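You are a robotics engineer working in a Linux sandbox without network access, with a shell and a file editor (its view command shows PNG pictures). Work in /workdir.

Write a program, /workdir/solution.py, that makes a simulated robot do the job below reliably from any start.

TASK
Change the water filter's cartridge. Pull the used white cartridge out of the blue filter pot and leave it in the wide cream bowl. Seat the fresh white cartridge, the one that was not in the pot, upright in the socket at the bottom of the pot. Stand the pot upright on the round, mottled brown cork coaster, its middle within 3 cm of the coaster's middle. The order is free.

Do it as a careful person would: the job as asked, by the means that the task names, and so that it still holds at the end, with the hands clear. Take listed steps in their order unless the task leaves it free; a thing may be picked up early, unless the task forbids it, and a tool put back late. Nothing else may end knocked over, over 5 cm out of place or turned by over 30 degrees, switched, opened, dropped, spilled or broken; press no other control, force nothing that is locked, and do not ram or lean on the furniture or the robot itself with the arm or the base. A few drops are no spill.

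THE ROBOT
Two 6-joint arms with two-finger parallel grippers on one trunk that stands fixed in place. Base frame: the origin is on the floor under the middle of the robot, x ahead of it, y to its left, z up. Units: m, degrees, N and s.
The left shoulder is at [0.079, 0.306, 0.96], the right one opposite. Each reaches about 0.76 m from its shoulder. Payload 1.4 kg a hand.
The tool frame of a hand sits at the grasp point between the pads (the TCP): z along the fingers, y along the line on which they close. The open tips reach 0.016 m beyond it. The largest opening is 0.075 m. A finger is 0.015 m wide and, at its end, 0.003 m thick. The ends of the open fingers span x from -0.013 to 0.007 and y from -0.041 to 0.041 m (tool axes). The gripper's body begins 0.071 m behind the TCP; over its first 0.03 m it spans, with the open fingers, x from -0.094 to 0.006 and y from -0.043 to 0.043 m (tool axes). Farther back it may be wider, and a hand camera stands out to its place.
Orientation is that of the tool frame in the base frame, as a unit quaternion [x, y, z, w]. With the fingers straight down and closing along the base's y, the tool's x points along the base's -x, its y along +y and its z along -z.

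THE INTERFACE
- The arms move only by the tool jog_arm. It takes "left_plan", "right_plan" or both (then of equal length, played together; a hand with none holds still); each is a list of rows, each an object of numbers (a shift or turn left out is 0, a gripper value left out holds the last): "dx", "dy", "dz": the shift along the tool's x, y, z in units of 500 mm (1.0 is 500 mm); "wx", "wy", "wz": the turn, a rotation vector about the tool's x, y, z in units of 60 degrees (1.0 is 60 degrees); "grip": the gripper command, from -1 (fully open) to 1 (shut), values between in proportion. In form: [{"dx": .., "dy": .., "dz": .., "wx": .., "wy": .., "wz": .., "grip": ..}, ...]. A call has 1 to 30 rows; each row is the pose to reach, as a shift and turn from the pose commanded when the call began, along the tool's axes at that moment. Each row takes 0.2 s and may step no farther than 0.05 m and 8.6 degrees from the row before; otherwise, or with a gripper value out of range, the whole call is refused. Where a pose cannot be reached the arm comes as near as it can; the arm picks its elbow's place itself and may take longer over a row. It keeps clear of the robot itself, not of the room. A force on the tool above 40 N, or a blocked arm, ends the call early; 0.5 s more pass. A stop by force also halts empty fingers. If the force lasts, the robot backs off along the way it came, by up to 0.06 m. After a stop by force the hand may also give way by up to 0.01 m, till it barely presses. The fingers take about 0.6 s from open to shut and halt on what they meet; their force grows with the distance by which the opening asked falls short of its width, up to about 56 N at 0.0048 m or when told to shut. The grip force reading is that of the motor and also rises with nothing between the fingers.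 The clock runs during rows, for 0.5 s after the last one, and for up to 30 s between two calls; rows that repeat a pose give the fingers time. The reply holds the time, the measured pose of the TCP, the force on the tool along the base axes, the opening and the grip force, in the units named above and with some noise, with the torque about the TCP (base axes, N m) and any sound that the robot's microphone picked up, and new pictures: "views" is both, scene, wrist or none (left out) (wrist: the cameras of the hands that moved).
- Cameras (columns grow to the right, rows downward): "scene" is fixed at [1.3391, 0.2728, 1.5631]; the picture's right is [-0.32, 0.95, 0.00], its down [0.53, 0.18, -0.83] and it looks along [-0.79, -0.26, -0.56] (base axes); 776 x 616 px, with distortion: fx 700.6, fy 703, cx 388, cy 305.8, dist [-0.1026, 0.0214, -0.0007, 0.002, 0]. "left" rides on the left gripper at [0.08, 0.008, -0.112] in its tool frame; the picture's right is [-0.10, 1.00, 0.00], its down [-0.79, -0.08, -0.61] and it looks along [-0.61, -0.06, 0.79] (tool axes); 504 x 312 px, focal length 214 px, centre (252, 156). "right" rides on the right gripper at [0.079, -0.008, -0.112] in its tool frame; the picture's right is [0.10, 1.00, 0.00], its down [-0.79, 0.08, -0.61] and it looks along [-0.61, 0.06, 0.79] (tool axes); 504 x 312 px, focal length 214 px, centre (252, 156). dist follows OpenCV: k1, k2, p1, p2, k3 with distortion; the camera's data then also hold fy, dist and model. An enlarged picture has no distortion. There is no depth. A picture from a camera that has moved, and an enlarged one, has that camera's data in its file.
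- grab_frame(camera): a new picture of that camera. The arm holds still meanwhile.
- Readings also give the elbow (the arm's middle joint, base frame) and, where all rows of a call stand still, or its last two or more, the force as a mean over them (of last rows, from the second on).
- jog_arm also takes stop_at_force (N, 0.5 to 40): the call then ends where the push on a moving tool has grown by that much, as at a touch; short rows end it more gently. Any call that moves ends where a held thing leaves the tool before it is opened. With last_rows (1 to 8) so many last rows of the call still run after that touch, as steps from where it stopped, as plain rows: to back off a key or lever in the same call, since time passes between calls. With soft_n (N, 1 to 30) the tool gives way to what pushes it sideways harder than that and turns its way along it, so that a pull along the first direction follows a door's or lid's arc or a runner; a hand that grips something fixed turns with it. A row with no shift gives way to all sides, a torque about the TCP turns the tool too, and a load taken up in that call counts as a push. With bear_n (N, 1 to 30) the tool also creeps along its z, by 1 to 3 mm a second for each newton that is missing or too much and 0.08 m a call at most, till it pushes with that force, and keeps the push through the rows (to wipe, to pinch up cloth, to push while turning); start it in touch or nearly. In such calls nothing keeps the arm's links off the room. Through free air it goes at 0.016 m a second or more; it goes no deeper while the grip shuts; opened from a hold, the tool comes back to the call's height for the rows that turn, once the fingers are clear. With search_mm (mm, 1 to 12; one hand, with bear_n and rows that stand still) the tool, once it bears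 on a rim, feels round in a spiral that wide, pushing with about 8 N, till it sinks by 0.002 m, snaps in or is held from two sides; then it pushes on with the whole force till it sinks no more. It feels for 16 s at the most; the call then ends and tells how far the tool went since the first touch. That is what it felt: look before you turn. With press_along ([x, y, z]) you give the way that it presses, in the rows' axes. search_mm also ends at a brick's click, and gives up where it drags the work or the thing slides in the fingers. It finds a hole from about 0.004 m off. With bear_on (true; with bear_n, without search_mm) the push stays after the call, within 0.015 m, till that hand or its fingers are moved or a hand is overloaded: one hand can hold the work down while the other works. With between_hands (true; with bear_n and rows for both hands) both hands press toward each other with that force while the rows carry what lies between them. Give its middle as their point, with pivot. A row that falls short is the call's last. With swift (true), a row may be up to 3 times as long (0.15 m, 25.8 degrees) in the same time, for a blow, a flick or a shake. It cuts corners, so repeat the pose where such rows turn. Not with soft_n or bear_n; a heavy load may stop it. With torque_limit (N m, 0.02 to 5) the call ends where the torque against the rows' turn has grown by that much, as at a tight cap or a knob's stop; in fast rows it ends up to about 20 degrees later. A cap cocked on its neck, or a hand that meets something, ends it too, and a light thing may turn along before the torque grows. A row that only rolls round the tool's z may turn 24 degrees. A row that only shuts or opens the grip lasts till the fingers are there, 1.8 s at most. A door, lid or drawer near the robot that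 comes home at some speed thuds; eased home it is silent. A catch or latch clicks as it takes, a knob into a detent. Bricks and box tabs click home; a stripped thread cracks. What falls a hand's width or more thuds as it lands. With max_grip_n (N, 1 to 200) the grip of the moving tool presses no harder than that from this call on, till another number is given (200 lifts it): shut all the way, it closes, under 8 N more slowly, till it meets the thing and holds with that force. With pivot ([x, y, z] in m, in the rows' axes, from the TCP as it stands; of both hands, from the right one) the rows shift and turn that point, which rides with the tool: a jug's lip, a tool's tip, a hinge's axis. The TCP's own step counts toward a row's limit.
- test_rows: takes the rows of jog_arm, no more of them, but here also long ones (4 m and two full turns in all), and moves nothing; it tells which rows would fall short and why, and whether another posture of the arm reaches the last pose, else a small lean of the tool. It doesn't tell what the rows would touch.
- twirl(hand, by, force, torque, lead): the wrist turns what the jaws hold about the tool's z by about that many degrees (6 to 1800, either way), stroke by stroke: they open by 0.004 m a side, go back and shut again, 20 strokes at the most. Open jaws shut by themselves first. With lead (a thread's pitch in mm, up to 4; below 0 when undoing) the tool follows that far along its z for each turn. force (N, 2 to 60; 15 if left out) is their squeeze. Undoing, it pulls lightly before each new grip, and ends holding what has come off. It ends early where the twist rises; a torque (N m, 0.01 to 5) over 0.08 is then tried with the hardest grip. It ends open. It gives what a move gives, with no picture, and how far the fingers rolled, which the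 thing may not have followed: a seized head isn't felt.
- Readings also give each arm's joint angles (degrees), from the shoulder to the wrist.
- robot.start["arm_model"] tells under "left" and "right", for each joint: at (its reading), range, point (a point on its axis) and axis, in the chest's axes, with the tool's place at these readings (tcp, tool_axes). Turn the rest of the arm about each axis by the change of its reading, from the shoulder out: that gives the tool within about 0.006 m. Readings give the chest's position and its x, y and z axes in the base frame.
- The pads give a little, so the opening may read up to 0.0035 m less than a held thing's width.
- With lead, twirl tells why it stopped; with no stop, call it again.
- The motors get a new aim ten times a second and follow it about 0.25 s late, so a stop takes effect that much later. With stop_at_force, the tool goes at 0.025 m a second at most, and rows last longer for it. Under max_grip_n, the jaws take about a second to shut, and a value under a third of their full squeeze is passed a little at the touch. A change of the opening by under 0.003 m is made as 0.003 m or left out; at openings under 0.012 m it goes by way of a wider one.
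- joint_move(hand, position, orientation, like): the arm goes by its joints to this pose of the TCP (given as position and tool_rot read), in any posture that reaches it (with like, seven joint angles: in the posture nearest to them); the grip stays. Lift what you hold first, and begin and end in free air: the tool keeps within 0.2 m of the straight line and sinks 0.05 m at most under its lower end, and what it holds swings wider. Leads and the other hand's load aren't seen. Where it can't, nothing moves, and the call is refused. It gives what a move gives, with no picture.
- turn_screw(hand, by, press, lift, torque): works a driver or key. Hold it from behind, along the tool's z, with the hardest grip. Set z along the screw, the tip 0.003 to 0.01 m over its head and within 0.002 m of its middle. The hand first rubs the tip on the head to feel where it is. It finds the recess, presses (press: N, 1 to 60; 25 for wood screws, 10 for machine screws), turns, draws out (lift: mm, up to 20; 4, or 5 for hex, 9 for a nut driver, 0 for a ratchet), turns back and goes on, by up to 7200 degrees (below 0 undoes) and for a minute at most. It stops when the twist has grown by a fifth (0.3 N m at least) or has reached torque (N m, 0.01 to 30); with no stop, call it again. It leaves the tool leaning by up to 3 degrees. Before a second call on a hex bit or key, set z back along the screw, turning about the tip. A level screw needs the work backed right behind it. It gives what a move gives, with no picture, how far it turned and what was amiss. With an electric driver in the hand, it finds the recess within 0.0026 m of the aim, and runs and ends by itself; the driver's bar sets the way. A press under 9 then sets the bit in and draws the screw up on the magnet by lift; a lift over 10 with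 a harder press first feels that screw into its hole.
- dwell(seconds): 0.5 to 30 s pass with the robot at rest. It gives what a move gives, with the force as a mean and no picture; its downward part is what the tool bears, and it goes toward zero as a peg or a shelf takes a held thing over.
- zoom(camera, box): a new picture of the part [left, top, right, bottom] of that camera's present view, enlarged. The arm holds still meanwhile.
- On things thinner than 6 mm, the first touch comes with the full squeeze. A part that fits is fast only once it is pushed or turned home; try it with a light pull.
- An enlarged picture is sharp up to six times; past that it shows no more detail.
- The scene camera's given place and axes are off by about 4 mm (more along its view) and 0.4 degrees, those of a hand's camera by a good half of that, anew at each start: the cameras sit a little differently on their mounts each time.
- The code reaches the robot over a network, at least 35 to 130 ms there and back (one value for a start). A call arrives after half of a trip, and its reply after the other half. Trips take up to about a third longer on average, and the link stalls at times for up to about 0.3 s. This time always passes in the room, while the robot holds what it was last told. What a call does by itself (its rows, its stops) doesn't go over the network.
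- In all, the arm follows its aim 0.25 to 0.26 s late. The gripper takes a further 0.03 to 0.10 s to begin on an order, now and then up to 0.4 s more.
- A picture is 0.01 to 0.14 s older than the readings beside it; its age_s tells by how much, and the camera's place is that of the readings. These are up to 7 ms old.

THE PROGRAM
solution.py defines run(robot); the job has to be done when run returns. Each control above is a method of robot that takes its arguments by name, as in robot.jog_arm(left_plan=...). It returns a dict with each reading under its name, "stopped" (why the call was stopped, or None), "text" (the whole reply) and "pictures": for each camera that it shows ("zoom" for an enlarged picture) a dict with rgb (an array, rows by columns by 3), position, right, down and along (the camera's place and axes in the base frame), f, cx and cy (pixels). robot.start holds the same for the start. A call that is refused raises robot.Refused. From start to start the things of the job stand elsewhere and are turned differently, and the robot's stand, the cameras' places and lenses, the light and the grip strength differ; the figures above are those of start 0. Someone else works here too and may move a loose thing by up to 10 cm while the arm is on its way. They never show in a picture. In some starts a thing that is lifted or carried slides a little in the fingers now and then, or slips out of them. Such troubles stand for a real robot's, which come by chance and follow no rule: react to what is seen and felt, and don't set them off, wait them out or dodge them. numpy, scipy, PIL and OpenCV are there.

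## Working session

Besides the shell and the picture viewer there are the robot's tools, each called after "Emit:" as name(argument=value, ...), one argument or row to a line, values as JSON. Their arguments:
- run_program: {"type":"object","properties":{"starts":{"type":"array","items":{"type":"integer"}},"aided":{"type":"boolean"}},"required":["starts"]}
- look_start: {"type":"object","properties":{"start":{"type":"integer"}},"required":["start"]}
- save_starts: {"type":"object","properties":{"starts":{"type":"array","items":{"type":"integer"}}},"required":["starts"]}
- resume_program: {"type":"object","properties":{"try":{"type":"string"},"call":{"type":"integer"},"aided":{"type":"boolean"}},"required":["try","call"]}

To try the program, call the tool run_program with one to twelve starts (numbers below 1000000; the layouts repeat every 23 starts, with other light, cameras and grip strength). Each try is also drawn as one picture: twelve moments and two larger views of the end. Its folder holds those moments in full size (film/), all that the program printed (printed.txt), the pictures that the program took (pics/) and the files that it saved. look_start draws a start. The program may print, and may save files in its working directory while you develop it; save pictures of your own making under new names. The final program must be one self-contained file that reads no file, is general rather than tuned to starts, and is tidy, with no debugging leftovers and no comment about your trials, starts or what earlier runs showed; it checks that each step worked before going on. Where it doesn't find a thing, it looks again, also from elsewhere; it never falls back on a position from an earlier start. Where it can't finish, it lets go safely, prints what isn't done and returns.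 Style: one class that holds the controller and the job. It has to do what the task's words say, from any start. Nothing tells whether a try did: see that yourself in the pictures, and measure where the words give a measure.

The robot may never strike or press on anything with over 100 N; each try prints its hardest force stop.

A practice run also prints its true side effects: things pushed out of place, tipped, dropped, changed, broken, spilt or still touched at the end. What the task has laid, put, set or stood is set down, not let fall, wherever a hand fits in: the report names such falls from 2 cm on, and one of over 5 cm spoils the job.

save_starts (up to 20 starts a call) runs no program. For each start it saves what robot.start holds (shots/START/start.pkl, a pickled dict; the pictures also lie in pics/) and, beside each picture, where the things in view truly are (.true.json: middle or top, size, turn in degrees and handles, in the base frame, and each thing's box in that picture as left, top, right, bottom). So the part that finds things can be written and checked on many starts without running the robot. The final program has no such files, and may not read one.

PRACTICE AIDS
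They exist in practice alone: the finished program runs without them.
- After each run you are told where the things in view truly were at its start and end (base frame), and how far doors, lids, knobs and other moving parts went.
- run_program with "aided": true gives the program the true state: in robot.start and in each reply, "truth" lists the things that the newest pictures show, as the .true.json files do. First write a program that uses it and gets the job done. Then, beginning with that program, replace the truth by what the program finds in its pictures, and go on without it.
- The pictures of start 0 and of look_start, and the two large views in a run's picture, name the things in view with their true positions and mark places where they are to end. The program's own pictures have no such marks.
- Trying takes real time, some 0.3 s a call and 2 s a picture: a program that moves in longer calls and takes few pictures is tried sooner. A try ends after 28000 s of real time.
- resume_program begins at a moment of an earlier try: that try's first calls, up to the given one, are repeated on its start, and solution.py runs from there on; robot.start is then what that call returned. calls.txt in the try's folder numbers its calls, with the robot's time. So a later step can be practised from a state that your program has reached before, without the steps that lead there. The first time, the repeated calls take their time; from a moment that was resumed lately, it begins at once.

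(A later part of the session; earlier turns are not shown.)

```bash
cd /workdir && cat src/ee_look.py
```

```text
    # ------------------------------------------------------------ looking

    def lens_at(self, hand, pose):
        """The view that a hand's camera has at a pose."""
        lens = self.lenses[hand]
        return Record(**{**vars(lens), "eye": pose[0] + pose[1] @ lens.eye, "axes": lens.axes @ pose[1].T})

    def picture(self, camera, thing=None, margin=0.03):
        """A new view in the base frame, enlarged round a thing if one is given, with the arms masked."""
        if camera == "scene":
            whole = Record(**{**vars(self.scene), "eye": self.scene.eye + self.scene_shift})
        else:
            whole = self.lens_at(camera, self.pose(camera))
        box = np.zeros(4)
        if thing is not None:
            pixels = project(whole, surface_points(thing))
            border = margin * pixels_per_metre(whole, middle(thing))
            box = np.clip([pixels.min(0) - border, pixels.max(0) + border], 0, whole.size).ravel()
        extent = box[2:] - box[:2]
        if extent.min() > 16 and (extent / whole.size).max() < 0.75:
            view = make_view(self.robot.zoom(camera=camera, box=[int(b) for b in box])["pictures"]["zoom"])
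        else:
            view = make_view(self.robot.grab_frame(camera=camera)["pictures"][camera])
        if camera == "scene":
            view.eye = view.eye + self.scene_shift
            for hand in HANDS:
                mask_balls(view, *arm_balls(self.arms[hand], *self.pose(hand), self.width(hand)))
        else:
            (position, axes), (read, frame) = self.pose(camera), self.read_pose(camera)
            view.eye, view.axes = position + axes @ frame.T @ (view.eye - read), view.axes @ frame @ axes.T
            centres, radii = fingers(self.arms[camera], self.width(camera))
            mask_balls(view, position + centres @ axes.T, radii)
        return view

    def look_pose(self, hand, name, near):
        """A pose, like the one given, from which the hand's camera looks down on a thing's top."""
        thing, (position, axes) = self.things[name], near
        forward = unit(axes[:, 2] * [1, 1, 0] + 0.1 * heading(azimuth_of(self.arms[hand], position)))
        back, up, dip = grid(np.arange(0.0, 0.19, 0.03), np.arange(0.03, 0.16, 0.02), np.arange(-40, 21, 10))
        poses = (position - np.outer(back, forward) + np.outer(up, UP),
                 turn(np.outer(np.radians(dip), np.cross(forward, UP))) @ axes)
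        lens = self.lenses[hand]
        points = surface_points(thing)
        top = points[points[:, 2] > points[:, 2].max() - 0.07]
        framed = in_picture(lens, project(lens, (top - poses[0][:, None]) @ poses[1]), 12).mean(1)
        sight = poses[0] + poses[1] @ lens.eye - [*middle(thing)[:2], points[:, 2].max()]
        elevation = np.degrees(np.arcsin(unit(sight) @ (thing.axis if upright(thing) else UP)))
        costs = (self.pose_cost(hand, poses, self.others(), self.width(hand) + 0.02, self.load(hand))
                 + 3 * (back + up) + np.abs(dip) / 80 + 4 * (1 - framed) + np.maximum(22 - elevation, 0) / 10)
        costs += [self.hiding_cost(hand, pose, name) for pose in zip(*poses)]
        k = np.argmin(costs + self.variety(len(costs)))
        if costs[k] >= UNFIT:
            raise RuntimeError(f"the {hand} hand cannot get a look")
        return poses[0][k], poses[1][k]

    def vantage(self, hand, points, things):
        """A high pose from which the hand's camera sees, past the things, many of the points from near by."""
        arm, lens = self.arms[hand], self.lenses[hand]
        toward = np.radians(azimuth_of(arm, points.mean(0)))
        joints = self.chance.uniform([toward - 0.5, 0.9, 0.6, 0.2, -0.7, -1.9],
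                                     [toward + 0.5, 2.0, 2.0, 1.65, 0.7, 1.9], (12000, 6))
        positions, axes = self.with_droop(hand, *solve_pose(arm, joints)[:2])
        eyes = positions + axes @ lens.eye
        framed = in_picture(lens, project(lens, (points - positions[:, None]) @ axes), 25).mean(1)
        costs = np.linalg.norm((eyes - points.mean(0))[:, :2], axis=1) - framed
        costs += UNFIT * (np.minimum(positions[:, 2], eyes[:, 2]) < COUNTER_Z + POT.height + 0.05)
        k = min(np.argsort(costs)[:100], key=lambda k: costs[k] - 2 * np.mean(
            visible(self.lens_at(hand, (positions[k], axes[k])), points, things)))
        return positions[k], axes[k]

    def sight(self, hand, name, span, lean=3.0):
        """Measure a resting thing with a hand's camera, and by it how the hand droops. Returns the view."""
        guess = self.things[name]
        view = self.picture(hand, guess, span + 0.01)
        seen = fit_hard(view, guess, self.in_view(name), span, (span, span, 0.008), lean if upright(guess) else 10.0)
        position, _ = self.pose(hand)
        fix = turn_onto(seen.axis, rested(seen, guess).axis)
        thing = body(seen.shape, position + fix @ (seen.foot - position), fix @ seen.axis)
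        drop = thing.foot[2] - guess.foot[2]
        near = abs(drop) < 0.03 and flat_distance(middle(seen), middle(guess)) < 1.5 * span + 0.01
        if seen.support < 0.58 or seen.count < 45 or angle_between(seen.axis, thing.axis) > 10 or not near:
            if guess.shape is CARTRIDGE:
                self.lose(name)
            raise RuntimeError(f"{TITLES[name]} is not where it was seen")
        droop = self.droop[hand]
        droop.twist = droop.twist + rotvec(fix) @ stance(azimuth_of(self.arms[hand], position))
        droop.drop += drop
        view.eye, view.axes = position + fix @ (view.eye - position) - drop * UP, view.axes @ fix.T
        self.place(name, rested(thing, guess))
        return view

    def sight_content(self, view, name, must_show=True):
        """Measure a cartridge that is in the pot."""
        guess, others = self.things[name], self.in_view(name)
        seen = (fit(view, guess, others, 0.008, (0.004,) * 3, 2.0) if self.seated(name)
                else fit_hard(view, guess, others, 0.015, (0.01,) * 3, 15.0))
        if seen.support > 0.6 and seen.count >= 25:
            self.place(name, seen)
        elif must_show:
            self.lose(name)
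            raise RuntimeError(f"{TITLES[name]} is not in the pot as expected")

    def sight_load(self, hand):
        """Measure how the load hangs in the fingers: a cartridge with the hand's camera, the pot from afar."""
        guess = self.carried()
        camera, span, enough = ("scene", 0.025, 0.6) if guess.shape is POT else (hand, 0.012, 0.75)
        view = self.picture(camera, guess, span + 0.01)
        others = self.in_view(self.held.name, *self.contents(self.held.name))
        seen = fit_hard(view, guess, others, span, (0.008,) * 3, 8.0)
        position, axes = self.pose(hand)
        if guess.shape is CARTRIDGE and seen.support <= enough:      # it may have swung round the grasp point
            view, enough = self.picture(hand), 0.8
            swings = turn(np.radians([(0, y, z) for y in range(-45, 46, 15) for z in (-15, 0, 15)]) @ axes.T)
            fits = [fit(view, moved(guess, position - swing @ position, swing), others, span, (0.008,) * 3, 8.0)
                    for swing in swings]
            seen = max(fits, key=lambda seen: seen.support * (seen.count > 45))
        if seen.support > enough and seen.count > 45:
            self.held.load = in_tool_frame(seen, position, axes)

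    def align_scene(self, name):
        """Shift the scene camera's frame so that it sees a thing where a hand's camera has just seen it."""
        thing = self.things[name]
        seen = fit_hard(self.picture("scene", thing, 0.04), thing, self.in_view(name), 0.03, (0.02,) * 3, 1.0)
        if seen.support > 0.6 and seen.count > 70:
            self.scene_shift = middle(thing) - middle(seen)
            for other in self.others(name):
                shifted = body(other.shape, other.foot + self.scene_shift, other.axis)
                other.foot = levelled(shifted, self.scene.eye + self.scene_shift, other).foot

    def confirm(self, camera, name, guess, view=None):
        """Fit a resting thing closely in a view, or else in a new, enlarged picture."""
        in_pot, coaster, others = self.holds("pot", guess), self.last_pose("coaster"), self.in_view(name)
        if name == "pot" and coaster and flat_distance(guess.foot, coaster.foot) < COASTER.radius:
            guess = body(POT, [*guess.foot[:2], coaster.foot[2] + COASTER.height], guess.axis)
        lean = 15.0 if not plumb(guess) else 1.0 if camera == "scene" else 3.0
        view, span = (view, 0.0) if view else (self.picture(camera, guess, 0.027), 0.012)
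        if in_pot:
            thing = seen = fit_hard(view, guess, others, 0.0, (0.01,) * 3, 15.0)
        else:
            view = masked(view, others) if guess.shape is CARTRIDGE else view
            seen = fit(view, guess, others, span, (0.02, 0.02, 0.006), lean)
            like = body(POT, guess.foot, seen.axis) if name == "pot" and not plumb(guess) else guess
            thing = rested(levelled(seen, view.eye, guess) if camera == "scene" else seen, like)
        shown = min(seen.count, len(outline(view, guess, others, 96)[0]))
        share = shown / len(outline(view, seen, count=96, whole=True)[0])
        support = seen.support - 0.12 * in_pot      # the many edges in the pot bear out wrong poses too
        ample = 0.65 if in_pot or camera == "scene" else 0.85
        return Record(thing=thing, support=support, share=share, score=support * min(1.0, share / ample))

    def pot_searches(self, view):
        """Lists of poses in which a cartridge may stand or lean in the pot, in a view from above."""
        pot = self.things["pot"]
        models = [leaning((pot.foot[2] + 0.065) * UP, azimuth, lean) for lean in range(0, 99, 14)
                  for azimuth in np.linspace(0, 360, min(lean // 3 + 1, 24), endpoint=False)]
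        opening = masked(view, [], pot.foot + circle(POT.inner[1][-1] - 0.003, POT.height, 24))
        colours = partial(white_knob, against_counter(view, [pot]))
        found = search(opening, models, pot.foot[:2, None] + [-0.05, 0.05], colours, alike=10.0)
        yield [guess for guess in found if cylindrical(pot, surface_points(guess))[0].max() < POT.radius]

    def searches(self, camera, view, name):
        """Lists of poses in which a thing may be in a view: standing or, after a fall, leaning or lying."""
        shape, last = SHAPES[name], self.last_pose(name)
        known = [thing for thing in self.in_view(name, "used", "fresh") if thing.shape is not BOWL]
        colours = partial(colours_on_counter, against_counter(view, known)) if known and shape is not POT else None
        clear = masked(view, self.in_view(name, *self.contents(name)))
        radius = 0.35 if shape is CARTRIDGE else 0.2
        area = middle(last)[:2, None] + [-radius, radius] if last else WORK_AREA
        yield search(clear, [body(shape, COUNTER_Z * UP)], area, colours)
        if shape is POT and last:
            models = [body(POT, (COUNTER_Z + lean / 3000) * UP, stance(azimuth, lean)[:, 2])
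                      for lean in (8, 16) for azimuth in range(0, 360, 30)]
            yield search(clear, models, last.foot[:2, None] + [-0.1, 0.1], alike=10.0)
        if shape is not CARTRIDGE:
            return
        before = self.scene if camera == "scene" and last else None
        azimuths = range(0, 360, 15)
        if "bowl" in self.things:
            floor = self.things["bowl"].foot + BOWL.inner[0][0] * UP
            models = [body(shape, floor[2] * UP), *(lying(np.zeros(3), azimuth, floor[2]) for azimuth in azimuths)]
            found = search(clear, models, floor[:2, None] + [-0.1, 0.1], None, before)
            yield [guess for guess in found if self.holds("bowl", guess)]
        yield search(clear, [lying(np.zeros(3), azimuth) for azimuth in azimuths], area, colours, before)

    def candidates(self, camera, name, in_pot=False):
        """The poses that a camera's whole view makes likely for a thing, and that leave room for the others."""
        view = self.picture(camera)
        for guesses in self.pot_searches(view) if in_pot else self.searches(camera, view, name):
            if SHAPES[name] is CARTRIDGE:
                guesses = [guess for guess in guesses if all(
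                    gap(other, middle(guess), hollow=middle(guess)[2] > COUNTER_Z + 0.06) > 0.012
                    for other in self.others(name, "coaster", "bowl"))]
            fits = sorted((self.confirm(camera, name, guess, view) for guess in guesses), key=lambda seen: -seen.score)
            yield from (seen.thing for seen in fits[:3] if seen.score > 0.45)

    def locate(self, name, camera="scene", in_pot=False):
        """Find a thing where it was, or else anywhere in a camera's view or in the pot. Returns whether it is known.

        If its place is hidden, it is taken to be still there unless it shows plainly somewhere else.
        """
        enough = 0.5 if name == "pot" else 0.65
        plain = 0.8 if SHAPES[name] is CARTRIDGE else 0.7
        best, hidden = Record(score=0.0), False
        if name in self.things:
            best = self.confirm(camera, name, self.things[name])
            hidden = best.share < 0.15
            if hidden:
                enough = plain = 0.85
            elif best.share < 0.55 and best.support > enough:
                return True
        if best.score < plain:
            for guess in self.candidates(camera, name, in_pot):
                best = max(best, self.confirm(camera, name, guess), key=lambda seen: seen.score)
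                if best.score > plain:
                    break
        if best.score >= enough:
            self.place(name, best.thing)
        return best.score >= enough or hidden

    def has_moved(self, name):
        """Look whether a thing is now somewhere else."""
        before = self.things[name].foot
        return self.locate(name) and flat_distance(before, self.things[name].foot) > 0.012

    def survey(self):
        """Bring what is known up to date with the scene camera. Returns the names of the things not found."""
        for name in ("pot", "bowl", "coaster", "fresh", "used"):
            if name == "used" and not self.last_pose(name):
                if "pot" in self.things:
                    self.place(name, body(CARTRIDGE, self.things["pot"].foot + SOCKET_FLOOR * UP))
            elif not (name in self.contents("pot") or (self.held and self.held.name == name)):
                if not self.locate(name):
                    self.lose(name)
                elif upright(self.things[name]):
                    self.ground += list((self.things[name].foot + circle(SHAPES[name].outer[1][0], 0.0))[:, :2])
        return [name for name in SHAPES if name not in self.things]

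    def scan(self, name, points, in_pot=False):
        """Look for a thing among points with one hand's camera and then the other's. Returns whether it was found."""
        for hand in self.nearest_first(points.mean(0)):
            self.set_opening(hand, GRIP_OPENING)
            self.travel(hand, self.vantage(hand, points, self.others()))
            if in_pot:
                self.sight(hand, "pot", 0.04)
            found = self.locate(name, hand, in_pot)
            self.park(hand)
            if in_pot:
                self.locate("pot")
            if found:
                return True
        return False

    def pot_inside(self):
        return self.things["pot"].foot + np.vstack([circle(0.03, 0.05), circle(0.055, 0.09), circle(0.068, 0.126)])

    def scan_pot(self, name):
        """Look in the empty pot for a cartridge that has gone missing. Returns whether it is there."""
        possible = SHAPES[name] is CARTRIDGE and name in self.astray and "pot" in self.things
        return possible and not self.contents("pot") and self.locate("pot") and self.scan(name, self.pot_inside(), True)

    def scan_counter(self, name):
        """Look for a thing round where it was, and then all over the counter."""
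        x, y = grid(*(np.arange(low + 0.1, high - 0.1, 0.07) for low, high in WORK_AREA))
        points, last = np.stack([x, y, 0 * x + COUNTER_Z + 0.03], -1), self.last_pose(name)
        if not last or not self.scan(name, points[np.argsort(np.linalg.norm(points - last.foot, axis=1))[:30]]):
            self.scan(name, points)

    def look_around(self):
        """Take the hands out of the way and find all things, looking again from elsewhere for missing ones."""
        if not self.things:
            self.survey()
        for elsewhere in (False, True):
            for hand in HANDS:
                self.park(hand, elsewhere)
            for name, thing in list(self.astray.items()):
                if self.holds("pot", thing) and not elsewhere:
                    self.scan_pot(name)
            missing = self.survey()
            if not missing:
                return
        for name in missing:
            if (name != "used" or name in self.astray) and not self.scan_pot(name):
                self.scan_counter(name)
        if not self.last_pose("used"):
            self.survey()
```

```bash
cd /workdir && cat src/g_job.py
```

```text
    # ------------------------------------------------------------ handling

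    def choose_grip(self, name, purpose, hands=HANDS, like=None):
        plan = self.plan_pick(name, purpose, hands, like)
        if plan.cost >= UNFIT:
            raise RuntimeError(f"{TITLES[name]} is out of reach")
        return plan

    def approach(self, name, purpose):
        """Bring open fingers round a thing, measuring it with the hand's camera on the way. Returns the grip."""
        mark = "pot" if name in self.contents("pot") else name
        plan = self.choose_grip(name, purpose)
        hand = plan.hand
        self.set_opening(hand, plan.opening)
        if self.toppled(name):
            self.travel(hand, self.vantage(hand, self.pot_inside(), self.others(name)))
        else:
            self.travel(hand, self.look_pose(hand, mark, plan.pose))
        view = self.sight(hand, mark, 0.04)
        if mark != name:
            self.sight_content(view, name)
        if mark == "pot" and not self.scene_shift.any():
            self.align_scene(mark)
        plan = self.choose_grip(name, purpose, [hand])
        self.set_opening(hand, plan.opening)
        self.travel(hand, backed(plan.pose, 0.06 if name == "pot" else STANDOFF), 0.02)
        view = self.sight(hand, mark, 0.015, 1.0)
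        if self.toppled(name):
            self.sight_content(view, name, must_show=False)
        plan = self.choose_grip(name, purpose, [hand], plan)
        if mark != "pot" and (self.slack(hand, plan.pose) < 0.008 or levelly(plan.pose)):
            self.reach_down(hand, name, plan)
        else:
            self.line(hand, backed(plan.pose, 0.018), 0.01, 0.005)
            if self.toppled(name) and self.miss(hand, backed(plan.pose, 0.018)) > 0.008:
                raise RuntimeError(f"the fingers do not get at {TITLES[name]} in the pot")
            self.line(hand, plan.pose, 0.006, 0.003, 5)
        return plan

    def reach_down(self, hand, name, plan):
        """An arm sways as it straightens, so stretch it above a far cartridge and then swing it down as it is."""
        def above(distance):
            thing = self.things[name]
            return raised((thing.foot + plan.height * thing.axis, plan.pose[1]), distance)

        plan.opening = opening_for(in_tool_frame(self.things[name], *plan.pose))
        self.set_opening(hand, plan.opening)
        self.line(hand, raised(self.pose(hand), 0.04), 0.01, 0.008, 3)
        self.line(hand, above(0.04), 0.01, 0.004, 2)
        self.swivel(hand, above(0.022)[0], 0.004)
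        self.sight(hand, name, 0.015, 1.0)
        self.line(hand, above(0.022), 0.005, 0.004, 1)
        position, axes = self.pose(hand)
        if upright(self.things[name]) and (above(0.022)[0] - position) @ axes[:, 2] > 0.019:
            self.rake(hand, name)
            raise RuntimeError(f"{TITLES[name]} was beyond the fingertips and had to be drawn nearer")
        for distance in (0.018, 0.009, 0.0):
            self.swivel(hand, above(distance)[0])

    def rake(self, hand, name):
        """Draw a cartridge nearer with the shut fingers on its shoulder; it may lie down toward the arm."""
        foot = self.things[name].foot
        azimuth = azimuth_of(self.arms[hand], foot)
        side = np.copysign(1, self.pose(hand)[1][:, 0] @ heading(azimuth + 90))
        axes = tool_axes(azimuth - 11 * side, 90.0, 80 * side)
        position = foot + (SHOULDER + 0.006) * UP - 0.027 * axes[:, 2]
        way = straight((position, axes), (position - 0.09 * heading(azimuth), axes))
        if self.clearance(hand, way, self.others(name), 0.0).min() < 0.005:
            raise RuntimeError(f"{TITLES[name]} is out of reach")
        self.line(hand, (position + 0.04 * UP, axes), 0.008, 0.005, 2)
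        self.set_opening(hand, 0.0)
        self.lose(name)
        self.lower(hand, (position, axes), beyond=0.008)
        self.shift(hand, -0.09 * heading(azimuth), 0.004)
        self.shift(hand, 0.05 * UP)

    def pick(self, name, purpose):
        """Take hold of a thing and lift it. Returns the hand."""
        plan = self.approach(name, purpose)
        hand = plan.hand
        load = as_gripped(self.things[name], *self.pose(hand))
        self.set_opening(hand, 0.0)
        width = self.width(hand)
        least, most = (0.002, 0.018) if name == "pot" else (0.009, 0.024) if plan.height > SHOULDER else (0.035, 0.06)
        if not least < width < most:
            self.back_off(hand, plan.opening)
            raise RuntimeError(f"the fingers shut to {width:.3f} m, not on {TITLES[name]}")
        self.held = Record(hand=hand, name=name, load=load, width=width)
        self.lift(hand)
        return hand

    def lift(self, hand):
        """Raise the load off the counter, or out of the pot, and see how it hangs."""
        position, axes = self.pose(hand)
        if not self.holds("pot", self.carried()):
            inward = -heading(azimuth_of(self.arms[hand], position))
            ways = position + CARRY * UP + np.outer([0.0, 0.01, 0.02], inward)
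            k = np.argmin(self.reach_cost(hand, (ways, np.array([axes] * 3))) + [0, 0.1, 0.2])
            for _ in range(4):
                if self.pose(hand)[0][2] < ways[k, 2] - 0.008:
                    self.follow(hand, straight(self.pose(hand), (ways[k], axes)), 0.008)
        elif upright(self.carried()):
            plan, foot = self.plan_socket(hand, self.held.name, self.held.load), self.last_pose("pot").foot
            self.shift(hand, 0.035 * UP, 0.008)
            self.line(hand, tool_for(self.held.load, foot + 0.085 * UP, plan.frame), within=0.008)
            self.line(hand, tool_for(self.held.load, foot + OVER_POT * UP, plan.entry), within=0.008)
        else:
            tilts = np.radians(np.arange(0, 41, 5))
            ways = turn(np.outer(tilts, np.cross(heading(azimuth_of(self.arms[hand], position)), UP))) @ axes
            self.shift(hand, 0.02 * UP, 0.008)
            for height in (0.11, OVER_POT + 0.035):
                places = self.last_pose("pot").foot + height * UP - ways @ middle(self.held.load)
                k = np.argmin(self.reach_cost(hand, (places, ways)) + 2 * tilts)
                self.line(hand, (places[k], ways[k]), 0.01, 0.008)
        self.sight_load(hand)

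    def lower(self, hand, goal, start=0.015, within=0.005, beyond=0.02):
        """Lower the load from start above a pose till it rests. Returns how far above the pose that is."""
        self.line(hand, (goal[0] + start * UP, goal[1]), 0.008, within, 5)
        heights = []
        for _ in range(25 + int(start / 0.005)):
            position, axes = self.pose(hand)
            heights.append(position[2] - goal[0][2])
            pressing = self.aims[hand][0][2] < self.read_pose(hand)[0][2] - 0.002
            if heights[-1] < -beyond or (pressing and len(heights) > 2 and heights[-3] - heights[-1] < 0.003):
                break
            self.follow(hand, straight((position, axes), (np.r_[goal[0][:2], position[2] - 0.005], goal[1])), 0.005)
        return heights[-1]

    def back_off(self, hand, opening):
        """Open the fingers and draw them back; they rise if they are level or the bowl's rim is in the way."""
        self.set_opening(hand, opening)
        if levelly(self.pose(hand)):
            self.swivel(hand, raised(self.pose(hand), 0.03)[0], 0.008)
        position, axes = self.pose(hand)
        rises, bowl = np.array([0.0, 0.5, 1.5]), [thing for thing in self.others() if thing.shape is BOWL]
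        ways, frames = 0.055 * unit(np.outer(rises, UP) - axes[:, 2]), np.array([axes] * len(rises))
        room = sum(np.minimum(self.clearance(hand, (position + share * ways, frames), bowl, opening), 0.01)
                   for share in (0.5, 1.0))
        self.shift(hand, ways[np.argmax(room - 0.002 * rises)])

    def release(self, hand, level):
        """Let go of the load where it rests, on a surface at a level."""
        self.follow(hand, straight(self.pose(hand), self.pose(hand)), 0.005, relax=True)
        held, thing, self.held = self.held, self.carried(), None
        self.place(held.name, body(thing.shape, [*thing.foot[:2], level]) if upright(thing) or thing.shape is POT
                   else lying(middle(thing), foot_azimuth(thing), level))
        self.back_off(hand, opening_for(held.load))

    def put(self, hand, purpose, mark=None):
        """Carry the load to where purpose plans it and set it down; mark names the thing that this depends on."""
        def bring():
            plan = purpose(hand, name, self.held.load)
            if plan.cost >= UNFIT:
                raise RuntimeError(f"{TITLES[name]} cannot be put there as it is held")
            self.travel(hand, tool_for(self.held.load, plan.foot + CARRY * UP, plan.frame), 0.02)
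            return plan

        name = self.held.name
        for _ in range(3):
            bring()
            if not (mark and self.has_moved(mark)):
                break
        self.sight_load(hand)
        plan = bring()
        goal = tool_for(self.held.load, plan.foot, plan.frame)
        level = surface_points(moved(self.held.load, *goal))[:, 2].min()
        if all(self.lower(hand, goal) > 0.018 for _ in range(2)):      # friction alone may halt the first go
            raise RuntimeError(f"something is in the way of {TITLES[name]}")
        self.release(hand, level)

    def carry(self, name, purpose, mark=None):
        self.put(self.pick(name, purpose), purpose, mark)

    def relay(self, name, purpose, bearable=1.4):
        """Make a thing handier if it is awkward to take it straight to its end. Returns whether that was done.

        It is put at another spot. If it has toppled in the pot where no hand gets at it, the pot is turned
        so that the knob points away from the arm, or else brought nearer.
        """
        direct = self.plan_pick(name, purpose).cost
        if direct < bearable:
            return False
        target = self.plan_relay(name, purpose, min(direct, AWKWARD) if self.toppled(name) else direct)
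        if target:
            self.carry(name, self.putting(target))
        elif self.toppled(name) and direct > AWKWARD:
            pot = self.things["pot"]
            outward = azimuth_of(self.arms[self.nearest_first(pot.foot)[0]], pot.foot)
            askew = (outward - foot_azimuth(self.things[name])) % 360 - 180
            spots = [] if abs(askew) > 45 else self.free_spots("pot")
            self.carry("pot", self.putting(body(POT, spots[0]) if len(spots) else pot, np.clip(askew, -60, 60)))
            self.lose(name)
        else:
            return False
        return True

    def insert(self, hand):
        """Lower the held cartridge into the socket; where it meets the socket's rim, try again close beside."""
        def above(height, frame, offset=(0.0, 0.0, 0.0)):
            return tool_for(self.held.load, self.things["pot"].foot + height * UP + frame @ offset, frame)

        plan = self.plan_socket(hand, self.held.name, self.held.load)
        if plan.cost >= UNFIT:
            raise RuntimeError("the socket is out of reach")
        self.travel(hand, above(OVER_POT, plan.entry), 0.02)
        self.sight_load(hand)
        for height, span, lean in ((0.085, 0.015, 2.0), (0.06, 0.008, 0.4)):
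            self.line(hand, above(height, plan.frame), 0.01, 0.004)
            self.sight(hand, "pot", span, lean)
        for offset in [np.zeros(3), *(0.004 * heading([0, 180, 60, 240, 120, 300])), *circle(0.008, 0.0, 8)]:
            goal = above(SOCKET_FLOOR, plan.frame, offset)
            if self.lower(hand, goal, SOCKET_TOP - SOCKET_FLOOR + 0.01, 0.002, 0.01) < 0.008:
                return
            self.shift(hand, 0.015 * UP, 0.008)
        raise RuntimeError("the cartridge does not go into the socket")

    def recover(self):
        """After a trouble: put down what is held, and draw the hands back from what they touch."""
        if self.held:
            hand, name = self.held.hand, self.held.name
            self.lift(hand)
            self.survey()
            spots = self.free_spots(name)[:12]
            targets = [self.things[name], *(body(SHAPES[name], spot) for spot in spots)]
            if not upright(self.carried()) and name != "pot":
                targets += [lying(spot, azimuth) for spot in spots[::3] for azimuth in range(0, 360, 45)]
            purposes = [self.putting(target) for target in targets]
            self.put(hand, min(purposes, key=lambda purpose: purpose(hand, name, self.held.load).cost))
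        for hand in HANDS:
            pose, width = self.pose(hand), self.width(hand)
            if pose[0][2] > COUNTER_Z and self.clearance(hand, pose, self.others(), width) < 0.01:
                if width > 0.002:
                    self.back_off(hand, max(GRIP_OPENING, min(width + 0.005, FULL_OPENING)))
                else:
                    self.shift(hand, 0.04 * UP)

    def let_go(self):
        """Set down what is still held right where it is, and take the hands away."""
        if self.held:
            hand, (position, axes) = self.held.hand, self.pose(self.held.hand)
            height = surface_points(self.carried())[:, 2].min() - COUNTER_Z
            self.lower(hand, (position - height * UP, axes), height)
            self.release(hand, COUNTER_Z)
        for hand in HANDS:
            self.park(hand)

    # ------------------------------------------------------------ the job

    def move_pot(self):
        if not self.relay("pot", self.plan_coaster):
            self.carry("pot", self.plan_coaster, "coaster")

    def discard_used(self):
        if not self.relay("used", self.plan_bowl, AWKWARD):
            self.carry("used", self.plan_bowl, "bowl")

    def seat_fresh(self):
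        if self.relay("fresh", self.plan_socket):
            return
        hand = self.pick("fresh", self.plan_socket)
        frame = self.plan_socket(hand, "fresh", self.held.load).frame
        near = tool_for(self.held.load, self.things["pot"].foot + 0.09 * UP, frame)
        self.travel(hand, self.look_pose(hand, "pot", near), 0.025)
        self.sight(hand, "pot", 0.04)
        self.sight_load(hand)
        self.insert(hand)
        near = self.pose(hand)
        self.release(hand, self.things["pot"].foot[2] + SOCKET_FLOOR)
        self.travel(hand, self.look_pose(hand, "pot", near))
        self.sight_content(self.sight(hand, "pot", 0.015), "fresh")

    def undone(self):
        """The parts of the job that are not done, each with its step and the things that it needs."""
        parts = [(self.on_coaster(), self.move_pot, {"pot", "coaster"}, "the pot is not on the coaster"),
                 ("used" in self.contents("bowl"), self.discard_used, {"used", "bowl", "pot"},
                  "the used cartridge is not in the bowl"),
                 (self.seated("fresh"), self.seat_fresh, {"fresh", "pot", "used"},
                  "the fresh cartridge is not in the socket")]
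        return [Record(step=step, needs=needs, words=words) for done, step, needs, words in parts if not done]

    def next_step(self):
        """The step that is due, or None when there is none that can be taken.

        The pot is emptied before it is carried, unless its cartridge is much easier to get at on the coaster.
        """
        steps = [part.step for part in self.undone() if part.needs <= set(self.things) and self.troubles[part.step] < 8]
        if "used" in self.contents("pot"):
            steps = [step for step in steps if step != self.seat_fresh]
        if "used" in self.contents("pot") and plumb(self.things["pot"]) and len(steps) == 2:
            later = self.cost_with("pot", self.pot_target(), lambda: self.plan_pick("used", self.plan_bowl))
            if self.plan_pick("used", self.plan_bowl).cost < later + (0.7 if self.seated("used") else 2.5):
                steps.reverse()
        elif self.toppled("used") or self.toppled("fresh"):
            steps.sort(key=lambda step: (step == self.move_pot) == plumb(self.things["pot"]))
        return min(steps, key=lambda step: self.troubles[step] // 4, default=None)

    def run(self):
        """Look, take the step that is due and look again, till the job is done or nothing more can be."""
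        for _ in range(24):
            step = None
            try:
                self.recover()
                self.look_around()
                step = self.next_step()
                if step is None:
                    break
                step()
            except (RuntimeError, self.robot.Refused) as trouble:
                print(f"Trouble: {trouble}.")
                self.troubles[step] += 1
        try:
            self.let_go()
        except (RuntimeError, self.robot.Refused) as trouble:
            print(f"Trouble: {trouble}.")
        for name in SHAPES.keys() - self.things.keys():
            print(f"Not found: {TITLES[name]}.")
        print("\n".join(f"Not done: {part.words}." for part in self.undone()) or "The job is done.")


def run(robot):
    CartridgeChange(robot).run()
```

```bash
cd /workdir && cat src/a_head.py src/d_search.py
```

```text
"""Change the water filter's cartridge and stand the pot on the cork coaster.

All things are solids of revolution. They are found by fitting their outlines to the pictures:
roughly with the scene camera, then with the camera of the hand that is about to touch them.
Lengths are in metres; angles are in degrees unless they are joint angles (radians).
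"""
import itertools
from collections import Counter
from functools import partial
from types import SimpleNamespace as Record

import cv2
import numpy as np
from scipy.spatial.transform import Rotation

UP = np.array([0.0, 0.0, 1.0])
HANDS = ("left", "right")
COUNTER_Z = 0.914
WORK_AREA = ((0.2, 1.1), (-0.8, 0.7))      # the ranges of x and y in which things are sought

# A shape has an outer and an inner profile (heights, radii) and the edges that it shows.
# A ring is (radius, height, arc seen from above, arc seen from below, cue), a side is
# (radius, height, radius, height, cue); the cue tells how the picture changes across that edge, going outward.
POT = Record(
    radius=0.070, height=0.124,
    outer=([0.0, 0.012, 0.020, 0.124], [0.058, 0.0658, 0.0655, 0.0696]),
    inner=([0.018, 0.019, 0.124], [0.0, 0.061, 0.0657]),
    rings=[(0.0693, 0.1235, "far", "near", "less blue"), (0.0657, 0.124, "all", "none", "lighter"),
           (0.0658, 0.0115, "near", "near", "less blue")],
    sides=[(0.0659, 0.030, 0.0695, 0.120, "less blue")])
CARTRIDGE = Record(
    radius=0.026, height=0.088,
    outer=([0.0, 0.060, 0.0601, 0.072, 0.077, 0.088], [0.020, 0.026, 0.006, 0.006, 0.009, 0.008]),
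    inner=None,
    rings=[(0.0243, 0.060, "all", "none", "lighter"), (0.026, 0.060, "none", "near", "any"),
           (0.020, 0.0, "near", "all", "any"), (0.008, 0.088, "far", "near", "any")],
    sides=[(0.020, 0.0, 0.026, 0.060, "any"), (0.009, 0.077, 0.008, 0.088, "any")])
BOWL = Record(
    radius=0.158, height=0.067,
    outer=([0.0, 0.015, 0.035, 0.055, 0.067], [0.075, 0.110, 0.140, 0.154, 0.156]),
    inner=([0.006, 0.0061, 0.018, 0.035, 0.050, 0.067], [0.0, 0.075, 0.105, 0.130, 0.143, 0.151]),
    rings=[(0.157, 0.0665, "far", "near", "any"), (0.158, 0.063, "near", "none", "less warm")], sides=[])
COASTER = Record(
    radius=0.048, height=0.006, outer=([0.0, 0.006], [0.048, 0.048]), inner=None,
    rings=[(0.048, 0.006, "far", "none", "less warm"), (0.048, 0.0, "near", "none", "less warm")], sides=[])

SOCKET_FLOOR, SOCKET_TOP = 0.020, 0.036    # above the pot's foot
SHOULDER, KNOB = 0.060, 0.082              # above a cartridge's foot: the top of its body, and its knob
LYING = 84.3                               # the lean of a cartridge that lies on its tapered side
FULL_OPENING, GRIP_OPENING = 0.075, 0.040
HOLDS = [(KNOB, GRIP_OPENING), (0.038, FULL_OPENING)]    # the heights at which a cartridge is taken, with the openings
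NARROW_HOLDS = [(0.077, 0.030), (0.045, 0.064)]          # the same for one that has toppled in the pot
LEAST_BEND = 15.0                          # with a straighter elbow an arm sways, and reaches hardly any farther
STANDOFF = 0.04                            # how far back along the fingers a hand stops before it closes in
CARRY, OVER_POT = 0.028, 0.145             # how high a foot is carried, and lifted to pass the pot's rim
AWKWARD, UNFIT = 10.0, 100.0               # the costs of a plan that is a last resort, and of one that cannot be
SHAPES = {"pot": POT, "bowl": BOWL, "coaster": COASTER, "used": CARTRIDGE, "fresh": CARTRIDGE}
TITLES = {"pot": "the pot", "bowl": "the bowl", "coaster": "the coaster",
          "used": "the used cartridge", "fresh": "the fresh cartridge"}


# ---------------------------------------------------------------- searching a whole picture

def circle(radius, height, count=12):
    return radius * heading(np.arange(count) * 360 / count) + height * UP


def against_counter(view, things):
    """A view's tones less those of the counter, which are taken from round things that stand on it."""
    image = tones(view, 1.0)
    points = np.vstack([thing.foot * [1, 1, 0] + circle(thing.shape.radius + 0.04, COUNTER_Z, 60) for thing in things])
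    points = points[visible(view, points, things)]
    return image - np.median(sample(image, project(view, points)) if len(points) else image.reshape(-1, 3), axis=0)


def white_knob(image, view, shape, feet, axis):
    """Whether something white shows where the knob of a cartridge at each foot would be."""
    pixels = project(view, feet + KNOB * axis + circle(0.004, 0.0, 6)[:, None])
    light, blue, _ = np.moveaxis(sample(image, pixels), -1, 0)
    return ((sample(view.mask, pixels) < 0.5) & (light > -0.6) & (np.abs(blue) < 0.25)).all(0)


def colours_on_counter(image, view, shape, feet, axis):
    """How well (0 to 1) the colours at each foot suit a shape that rests on the counter."""
    def seen(offsets):
        pixels = project(view, feet + offsets[:, None])
        weight = in_picture(view, pixels) * (1 - sample(view.mask, pixels))
        return sample(image, pixels), weight / (weight.sum(0) + 0.5)

    def mean(offsets):
        values, weight = seen(offsets)
        return (values * weight[..., None]).sum(0).T

    if shape is BOWL:
        values, weight = seen(np.vstack([circle(0.12, 0.04, 16), circle(0.06, 0.02, 8)]))
        cream = (np.abs(values[..., 0]) < 0.6) & (values[..., 1] < 0.02) & (values[..., 1] > -0.45)
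        return np.clip((weight * cream).sum(0) / 0.8, 0, 1)
    values, weight = seen(circle(shape.radius + 0.016 + 0.03 * (axis[2] < 0.9), 0.0, 16) * [1, 1, 0])
    bare = (weight * (np.abs(values[..., 1]) < 0.13) * (np.abs(values[..., 0]) < 0.55)).sum(0)
    on_counter = np.clip(bare / 0.6, 0, 1)
    if shape is COASTER:
        _, blue, _ = mean(np.vstack([circle(0.042, 0.006, 16), circle(0.025, 0.006, 8)]))
        return on_counter * np.clip(-blue / 0.3, 0, 1)
    light, blue, _ = mean(np.outer([0.02, 0.03, 0.04], axis))
    white = np.clip(2 - np.abs(blue) / 0.15, 0, 1) * np.clip((light + 0.9) / 0.4, 0, 1)
    if axis[2] < 0.9:
        return on_counter * white
    mesh, blue, _ = mean(circle(0.016, 0.06))
    return on_counter * white * np.clip(-mesh / 0.3, 0, 1) * np.clip(2 - np.abs(blue) / 0.2, 0, 1)


def search(view, models, area, colours=None, before=None, alike=45.0):
    """The likeliest poses of a thing within an area (x range, y range) of a view, best first.

    The models give its possible poses with its middle over the origin. Edges count, and what the
    function colours makes of them; with an earlier view of the same camera, only edges that are new.
    Of poses at one place whose axes are alike, only the best is given.
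    """
    ticks = np.arange(-12, 13) * 0.004
    offsets = np.stack(np.meshgrid(ticks, ticks, [0.0]), -1).reshape(-1, 3)
    found = []
    for model, x, y in itertools.product(models, *(np.arange(low + 0.05, high + 0.049, 0.1) for low, high in area)):
        thing = body(model.shape, model.foot + [x, y, 0.0], model.axis)
        if not in_picture(view, project(view, middle(thing)), -0.1 * pixels_per_metre(view, middle(thing))):
            continue
        points, normals, cues = outline(view, thing, count=32, whole=True)
        pixels = project(view, points[:, None] + offsets)
        blur = max(1.5, round(0.0018 * pixels_per_metre(view, middle(thing))))
        strength = edge_strength(view, blur, pixels, normals, cues)
        if before is not None:
            strength = np.maximum(strength - edge_strength(before, blur, pixels, normals, cues), 0)
        weights = shares(view, thing, points)[:, None] * in_picture(view, pixels) * (1 - sample(view.mask, pixels))
        score = (strength * weights).sum(0) / (0.7 * weights.sum(0) + 0.3)
        if colours:
            score *= colours(view, thing.shape, thing.foot + offsets, thing.axis)
        found.append((score.max(), body(thing.shape, thing.foot + offsets[np.argmax(score)], thing.axis)))
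    best = []
    for score, thing in sorted(found, key=lambda entry: -entry[0]):
        if score > 0.08 and len(best) < 14 and all(
                flat_distance(middle(thing), middle(other)) > 0.03 or angle_between(thing.axis, other.axis) > alike
                for other in best):
            best.append(thing)
    return best
```

```bash
cd /workdir && cat src/f_plan.py | sed -n 1,330p
```

```text
    # ------------------------------------------------------------ planning

    def cartridge_grips(self, hand, thing, height):
        """Tool poses that take a cartridge at a height above its foot, and how much they are disliked.

        Where the arm is too short, the grasp point stays back and the fingers' ends do the work.
        """
        if upright(thing):
            swing, tilt, askew = grid(np.arange(-45, 46, 15), np.r_[0:70:5, 70:96:2.5], np.arange(-48, 49, 12))
            swing = swing - askew / 4.5      # keeps the grasp point in line with the arm as the hand rolls
            height += (np.interp(tilt, [70, 80], [0.0, 0.004]) * (1 - np.abs(askew) / 48))[:, None]
        else:
            swing, tilt, askew = grid(np.arange(-90, 91, 15), np.arange(0, 81, 5), [0, -15, 15, 180])
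        azimuth = azimuth_of(self.arms[hand], middle(thing)) + swing
        along = thing.axis @ tool_axes(azimuth, tilt)
        axes = tool_axes(azimuth, tilt, np.degrees(np.arctan(along[:, 1] / (along[:, 0] + 1e-9))) + askew)
        position = np.broadcast_to(thing.foot + height * thing.axis, (len(axes), 3))
        short = np.zeros(len(axes))
        for _ in range(3):
            short = np.clip(short + 0.002 - self.slack(hand, backed((position, axes), short[:, None])), 0, 0.03)
        cost = np.abs(swing) / 150 + np.abs(tilt - 45) / 150 + np.abs(askew) % 180 / 24 + (short / 0.005) ** 2
        if np.mean(height) > SHOULDER:      # the fingers have to pass the cartridge's body, on their wide or slim side
            along = thing.axis @ axes
            cost += tightness(np.where(along[:, 0] < 0, 0.4, 0.2) - along[:, 2], 0.25 * (not upright(thing)) + 0.01)
        if self.holds("pot", thing) and not upright(thing):
            short += 0.005
        return *backed((position, axes), short[:, None]), cost

    def rim_grips(self, hand, thing):
        """Tool poses that take the pot by its rim, with the fingers along the wall, and how much they are disliked."""
        swing, tilt, side = grid(np.arange(-45, 46, 15), np.arange(25, 76, 5), [-1, 1])
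        azimuth = azimuth_of(self.arms[hand], thing.foot) + swing + 7 * side
        depth = np.interp(tilt, [45, 75], [0.013, 0.004])
        offset = (np.outer(POT.height - depth, UP) + 0.066 * side[:, None] * heading(azimuth + 90)
                  + np.interp(tilt, [45, 75], [0.0, 0.010])[:, None] * heading(azimuth))
        tip = turn_onto(UP, thing.axis)
        cost = np.abs(swing) / 150 + np.abs(tilt - 45) / 150 + (np.maximum(tilt - 45, 0) / 25) ** 2
        return thing.foot + offset @ tip.T, tip @ tool_axes(azimuth, tilt), cost

    def plan_pick(self, name, purpose, hands=HANDS, like=None):
        """The hand and grip with which a thing is best taken; purpose(hand, name, load) plans what follows.

        With like, an earlier plan, only small changes to that are weighed.
        """
        thing, things = self.things[name], self.others(name, "coaster")
        mark = "pot" if self.holds("pot", thing) else name
        holds = ([(like.height, like.opening)] if like else [(None, GRIP_OPENING)] if name == "pot"
                 else HOLDS[:1] if upright(thing) else HOLDS if mark == name
                 else NARROW_HOLDS[:1] if angle_between(thing.axis, UP) < 70 else NARROW_HOLDS)
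        best = Record(cost=UNFIT)
        for hand, (height, opening) in itertools.product(hands, holds):
            grips = self.cartridge_grips(hand, thing, height) if height else self.rim_grips(hand, thing)
            positions, axes, costs = grips
            if like:
                change = np.linalg.norm(rotvec(axes @ like.pose[1].T), axis=1) / 0.35
                costs += change + UNFIT * ((change > 1) | (np.linalg.norm(positions - like.pose[0], axis=1) > 0.05))
            else:
                costs += self.variety(len(costs))
            for back, weight in ((0.0, 1.0), (STANDOFF, 0.5)):
                positions, axes, costs = (part[costs < min(best.cost, UNFIT / 2)] for part in (positions, axes, costs))
                if len(costs):
                    poses = backed((positions, axes), back)
                    costs += weight * self.pose_cost(hand, poses, things, opening, hollow=True)
            onward = {}
            for k in np.argsort(costs):
                if costs[k] >= best.cost:
                    break
                pose = positions[k], axes[k]
                load = as_gripped(thing, *pose)
                key = (*np.round(load.axis * 15), np.round(load.foot[1] * 20))
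                if key not in onward:
                    onward[key] = purpose(hand, name, load).cost
                    if self.seated(name):
                        onward[key] += self.plan_socket(hand, name, load).cost
                cost = costs[k] + onward[key]
                if cost < best.cost:
                    cost += self.hiding_cost(hand, backed(pose, STANDOFF), mark)
                if cost < best.cost:
                    best = Record(cost=cost, hand=hand, pose=pose, height=height, opening=opening)
        return best

    def best_release(self, hand, name, load, feet, frames, cost):
        """Of the given places and stances for a load, the one where the hand best comes, lets go and leaves."""
        position, axes = tool_for(load, feet, frames)
        things, opening = self.others(name, "coaster"), opening_for(load)
        cost = cost + self.pose_cost(hand, (position, axes), things, opening)
        cost += self.reach_cost(hand, (position + 0.025 * UP, axes)) / 2
        ok = cost < UNFIT
        if ok.any():
            cost[ok] += self.pose_cost(hand, backed((position[ok], axes[ok]), STANDOFF), things, opening) / 2
        k = np.argmin(cost)
        return Record(cost=cost[k], foot=feet[k], frame=frames[k])

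    def plan_put(self, hand, name, load, target, turned=0.0):
        """The best way to stand or lay a load as a target is; the hand is best turned so far from the arm's line."""
        if not upright(target):
            lean, spin = grid([LYING, 55, 115], np.arange(0, 360, 15))
            frames = stance(foot_azimuth(target), lean, spin)
            lowest = (surface_points(body(CARTRIDGE, np.zeros(3))) @ frames[:, 2].T).min(0)
            feet = target.foot - np.outer(CARTRIDGE.outer[1][0] + lowest, UP)
            return self.best_release(hand, name, load, feet, frames, np.abs(lean - LYING) / 10)
        swing, lean = grid(np.arange(-45, 46, 15), [0] if load.shape is POT else np.arange(-15, 16, 5))
        feet = target.foot + np.outer(load.shape.outer[1][0] * np.abs(np.sin(np.radians(lean))), UP)
        frames = stance(azimuth_of(self.arms[hand], target.foot) + turned + swing, lean)
        return self.best_release(hand, name, load, feet, frames, np.abs(swing) / 150 + (lean / 14) ** 2)

    def putting(self, target, turned=0.0):
        return partial(self.plan_put, target=target, turned=turned)

    def pot_target(self):
        return body(POT, self.things["coaster"].foot + COASTER.height * UP)

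    def plan_coaster(self, hand, name, load):
        return self.plan_put(hand, name, load, self.pot_target())

    def plan_socket(self, hand, name, load):
        """The best way to lower a cartridge into the pot: upright, or as nearly so as the rim allows."""
        foot = self.things["pot"].foot
        swing, slant = grid(np.arange(-45, 46, 15), [0.0, -2.5, -5.0])
        azimuth = azimuth_of(self.arms[hand], foot) + swing
        frames = stance(azimuth, slant)
        cost = np.abs(swing) / 150 - slant / 4 + self.reach_cost(hand, tool_for(load, foot + 0.085 * UP, frames))
        cost += self.pose_cost(hand, tool_for(load, foot + SOCKET_FLOOR * UP, frames),
                               self.others("used", "fresh", "coaster"), opening_for(load), hollow=True)
        leans = np.arange(0, 21, 5)
        entry = np.array([self.reach_cost(hand, tool_for(load, foot + OVER_POT * UP, stance(azimuth, lean))) + lean / 25
                          for lean in leans])
        k = np.argmin(cost + entry.min(0))
        return Record(cost=cost[k] + entry[:, k].min(), frame=frames[k],
                      entry=stance(azimuth[k], leans[np.argmin(entry[:, k])]))

    def plan_bowl(self, hand, name, load):
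        """The best way to set a cartridge down in the bowl, so that it falls or tips as little as can be."""
        bowl = self.things["bowl"]
        toward = azimuth_of(self.arms[hand], bowl.foot)
        angles = np.hstack([grid([-20, 0, 20], [-12, 0, 6, 12, 18, 24, 32, 50, 70], [0]),
                            grid(np.arange(0, 360, 45), [LYING], np.arange(0, 360, 30))])
        ahead, aside, k = grid(np.arange(-0.09, 0.01, 0.015), [-0.04, 0.0, 0.04], np.arange(angles.shape[1]))
        swing, lean, spin = angles[:, k]
        frames = stance(toward + swing, lean, spin)
        feet = bowl.foot + np.outer(ahead, heading(toward)) + np.outer(aside, heading(toward + 90))
        feet -= (lean == LYING)[:, None] * frames[:, :, 2] * CARTRIDGE.height / 2
        points = feet[:, None] + surface_points(body(CARTRIDGE, np.zeros(3))) @ np.swapaxes(frames, 1, 2)
        radius, height = cylindrical(bowl, points)
        feet += np.outer((np.interp(radius, BOWL.inner[1][1:], BOWL.inner[0][1:]) - height).max(1), UP)
        fall = feet[:, 2] + frames[:, 2, 2] * CARTRIDGE.height / 2 - CARTRIDGE.radius - bowl.foot[2] - BOWL.inner[0][0]
        off_centre = np.hypot(ahead, aside)
        stays = (np.abs(lean) < 20) & (off_centre < 0.07)
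        cost = (off_centre / 0.1) ** 2 + np.where(stays, (lean / 20) ** 2 + np.abs(swing) / 150, 0.6 + fall / 0.02)
        return self.best_release(hand, name, load, feet, frames, cost)

    def cost_with(self, name, thing, plan):
        """The cost of a plan if a thing were elsewhere."""
        actual = self.things
        self.things = {key: body(other.shape, other.foot, other.axis) for key, other in actual.items()}
        self.place(name, thing)
        cost = plan().cost
        self.things = actual
        return cost

    def free_spots(self, name):
        """Points with room for a thing on the part of the counter that things have stood on, handiest first."""
        x, y = grid(np.arange(0.25, 0.9, 0.04), np.arange(-0.7, 0.7, 0.04))
        spots = np.stack([x, y, 0 * x + COUNTER_Z], -1)
        hull = cv2.convexHull(np.array(self.ground, np.float32))
        depth = np.array([cv2.pointPolygonTest(hull, tuple(spot[:2]), True) for spot in spots])
        room = np.min([np.linalg.norm((spots - middle(thing))[:, :2], axis=1) - thing.shape.radius
                       for thing in self.others(name)], axis=0) - SHAPES[name].radius
        good = (depth > SHAPES[name].outer[1][0]) & (room > 0.03)
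        far = np.min([np.linalg.norm((spots - arm.base)[:, :2], axis=1) for arm in self.arms.values()], axis=0)
        return spots[good][np.argsort((far - np.minimum(room, 0.1))[good])]

    def plan_relay(self, name, purpose, bound):
        """Where to stand or lay a thing in order to take it anew, if that costs less than bound; else None."""
        thing, spots = self.things[name], self.free_spots(name)
        options = [(0.4, body(thing.shape, spot), purpose) for spot in spots[:24]
                   if not upright(thing) or flat_distance(spot, thing.foot) > 0.03]
        if not upright(thing):
            options += [(1.6, lying(spot, azimuth), self.putting(body(CARTRIDGE, spot)))
                        for spot in spots[:12:4] for azimuth in range(0, 360, 45)]
        best = None
        for cost, target, onward in options:
            if cost < bound:
                cost += self.cost_with(name, target, lambda: self.plan_pick(name, onward))
            if cost < bound:
                cost += self.plan_pick(name, self.putting(target)).cost
            if cost < bound:
                bound, best = cost, target
        return best
```

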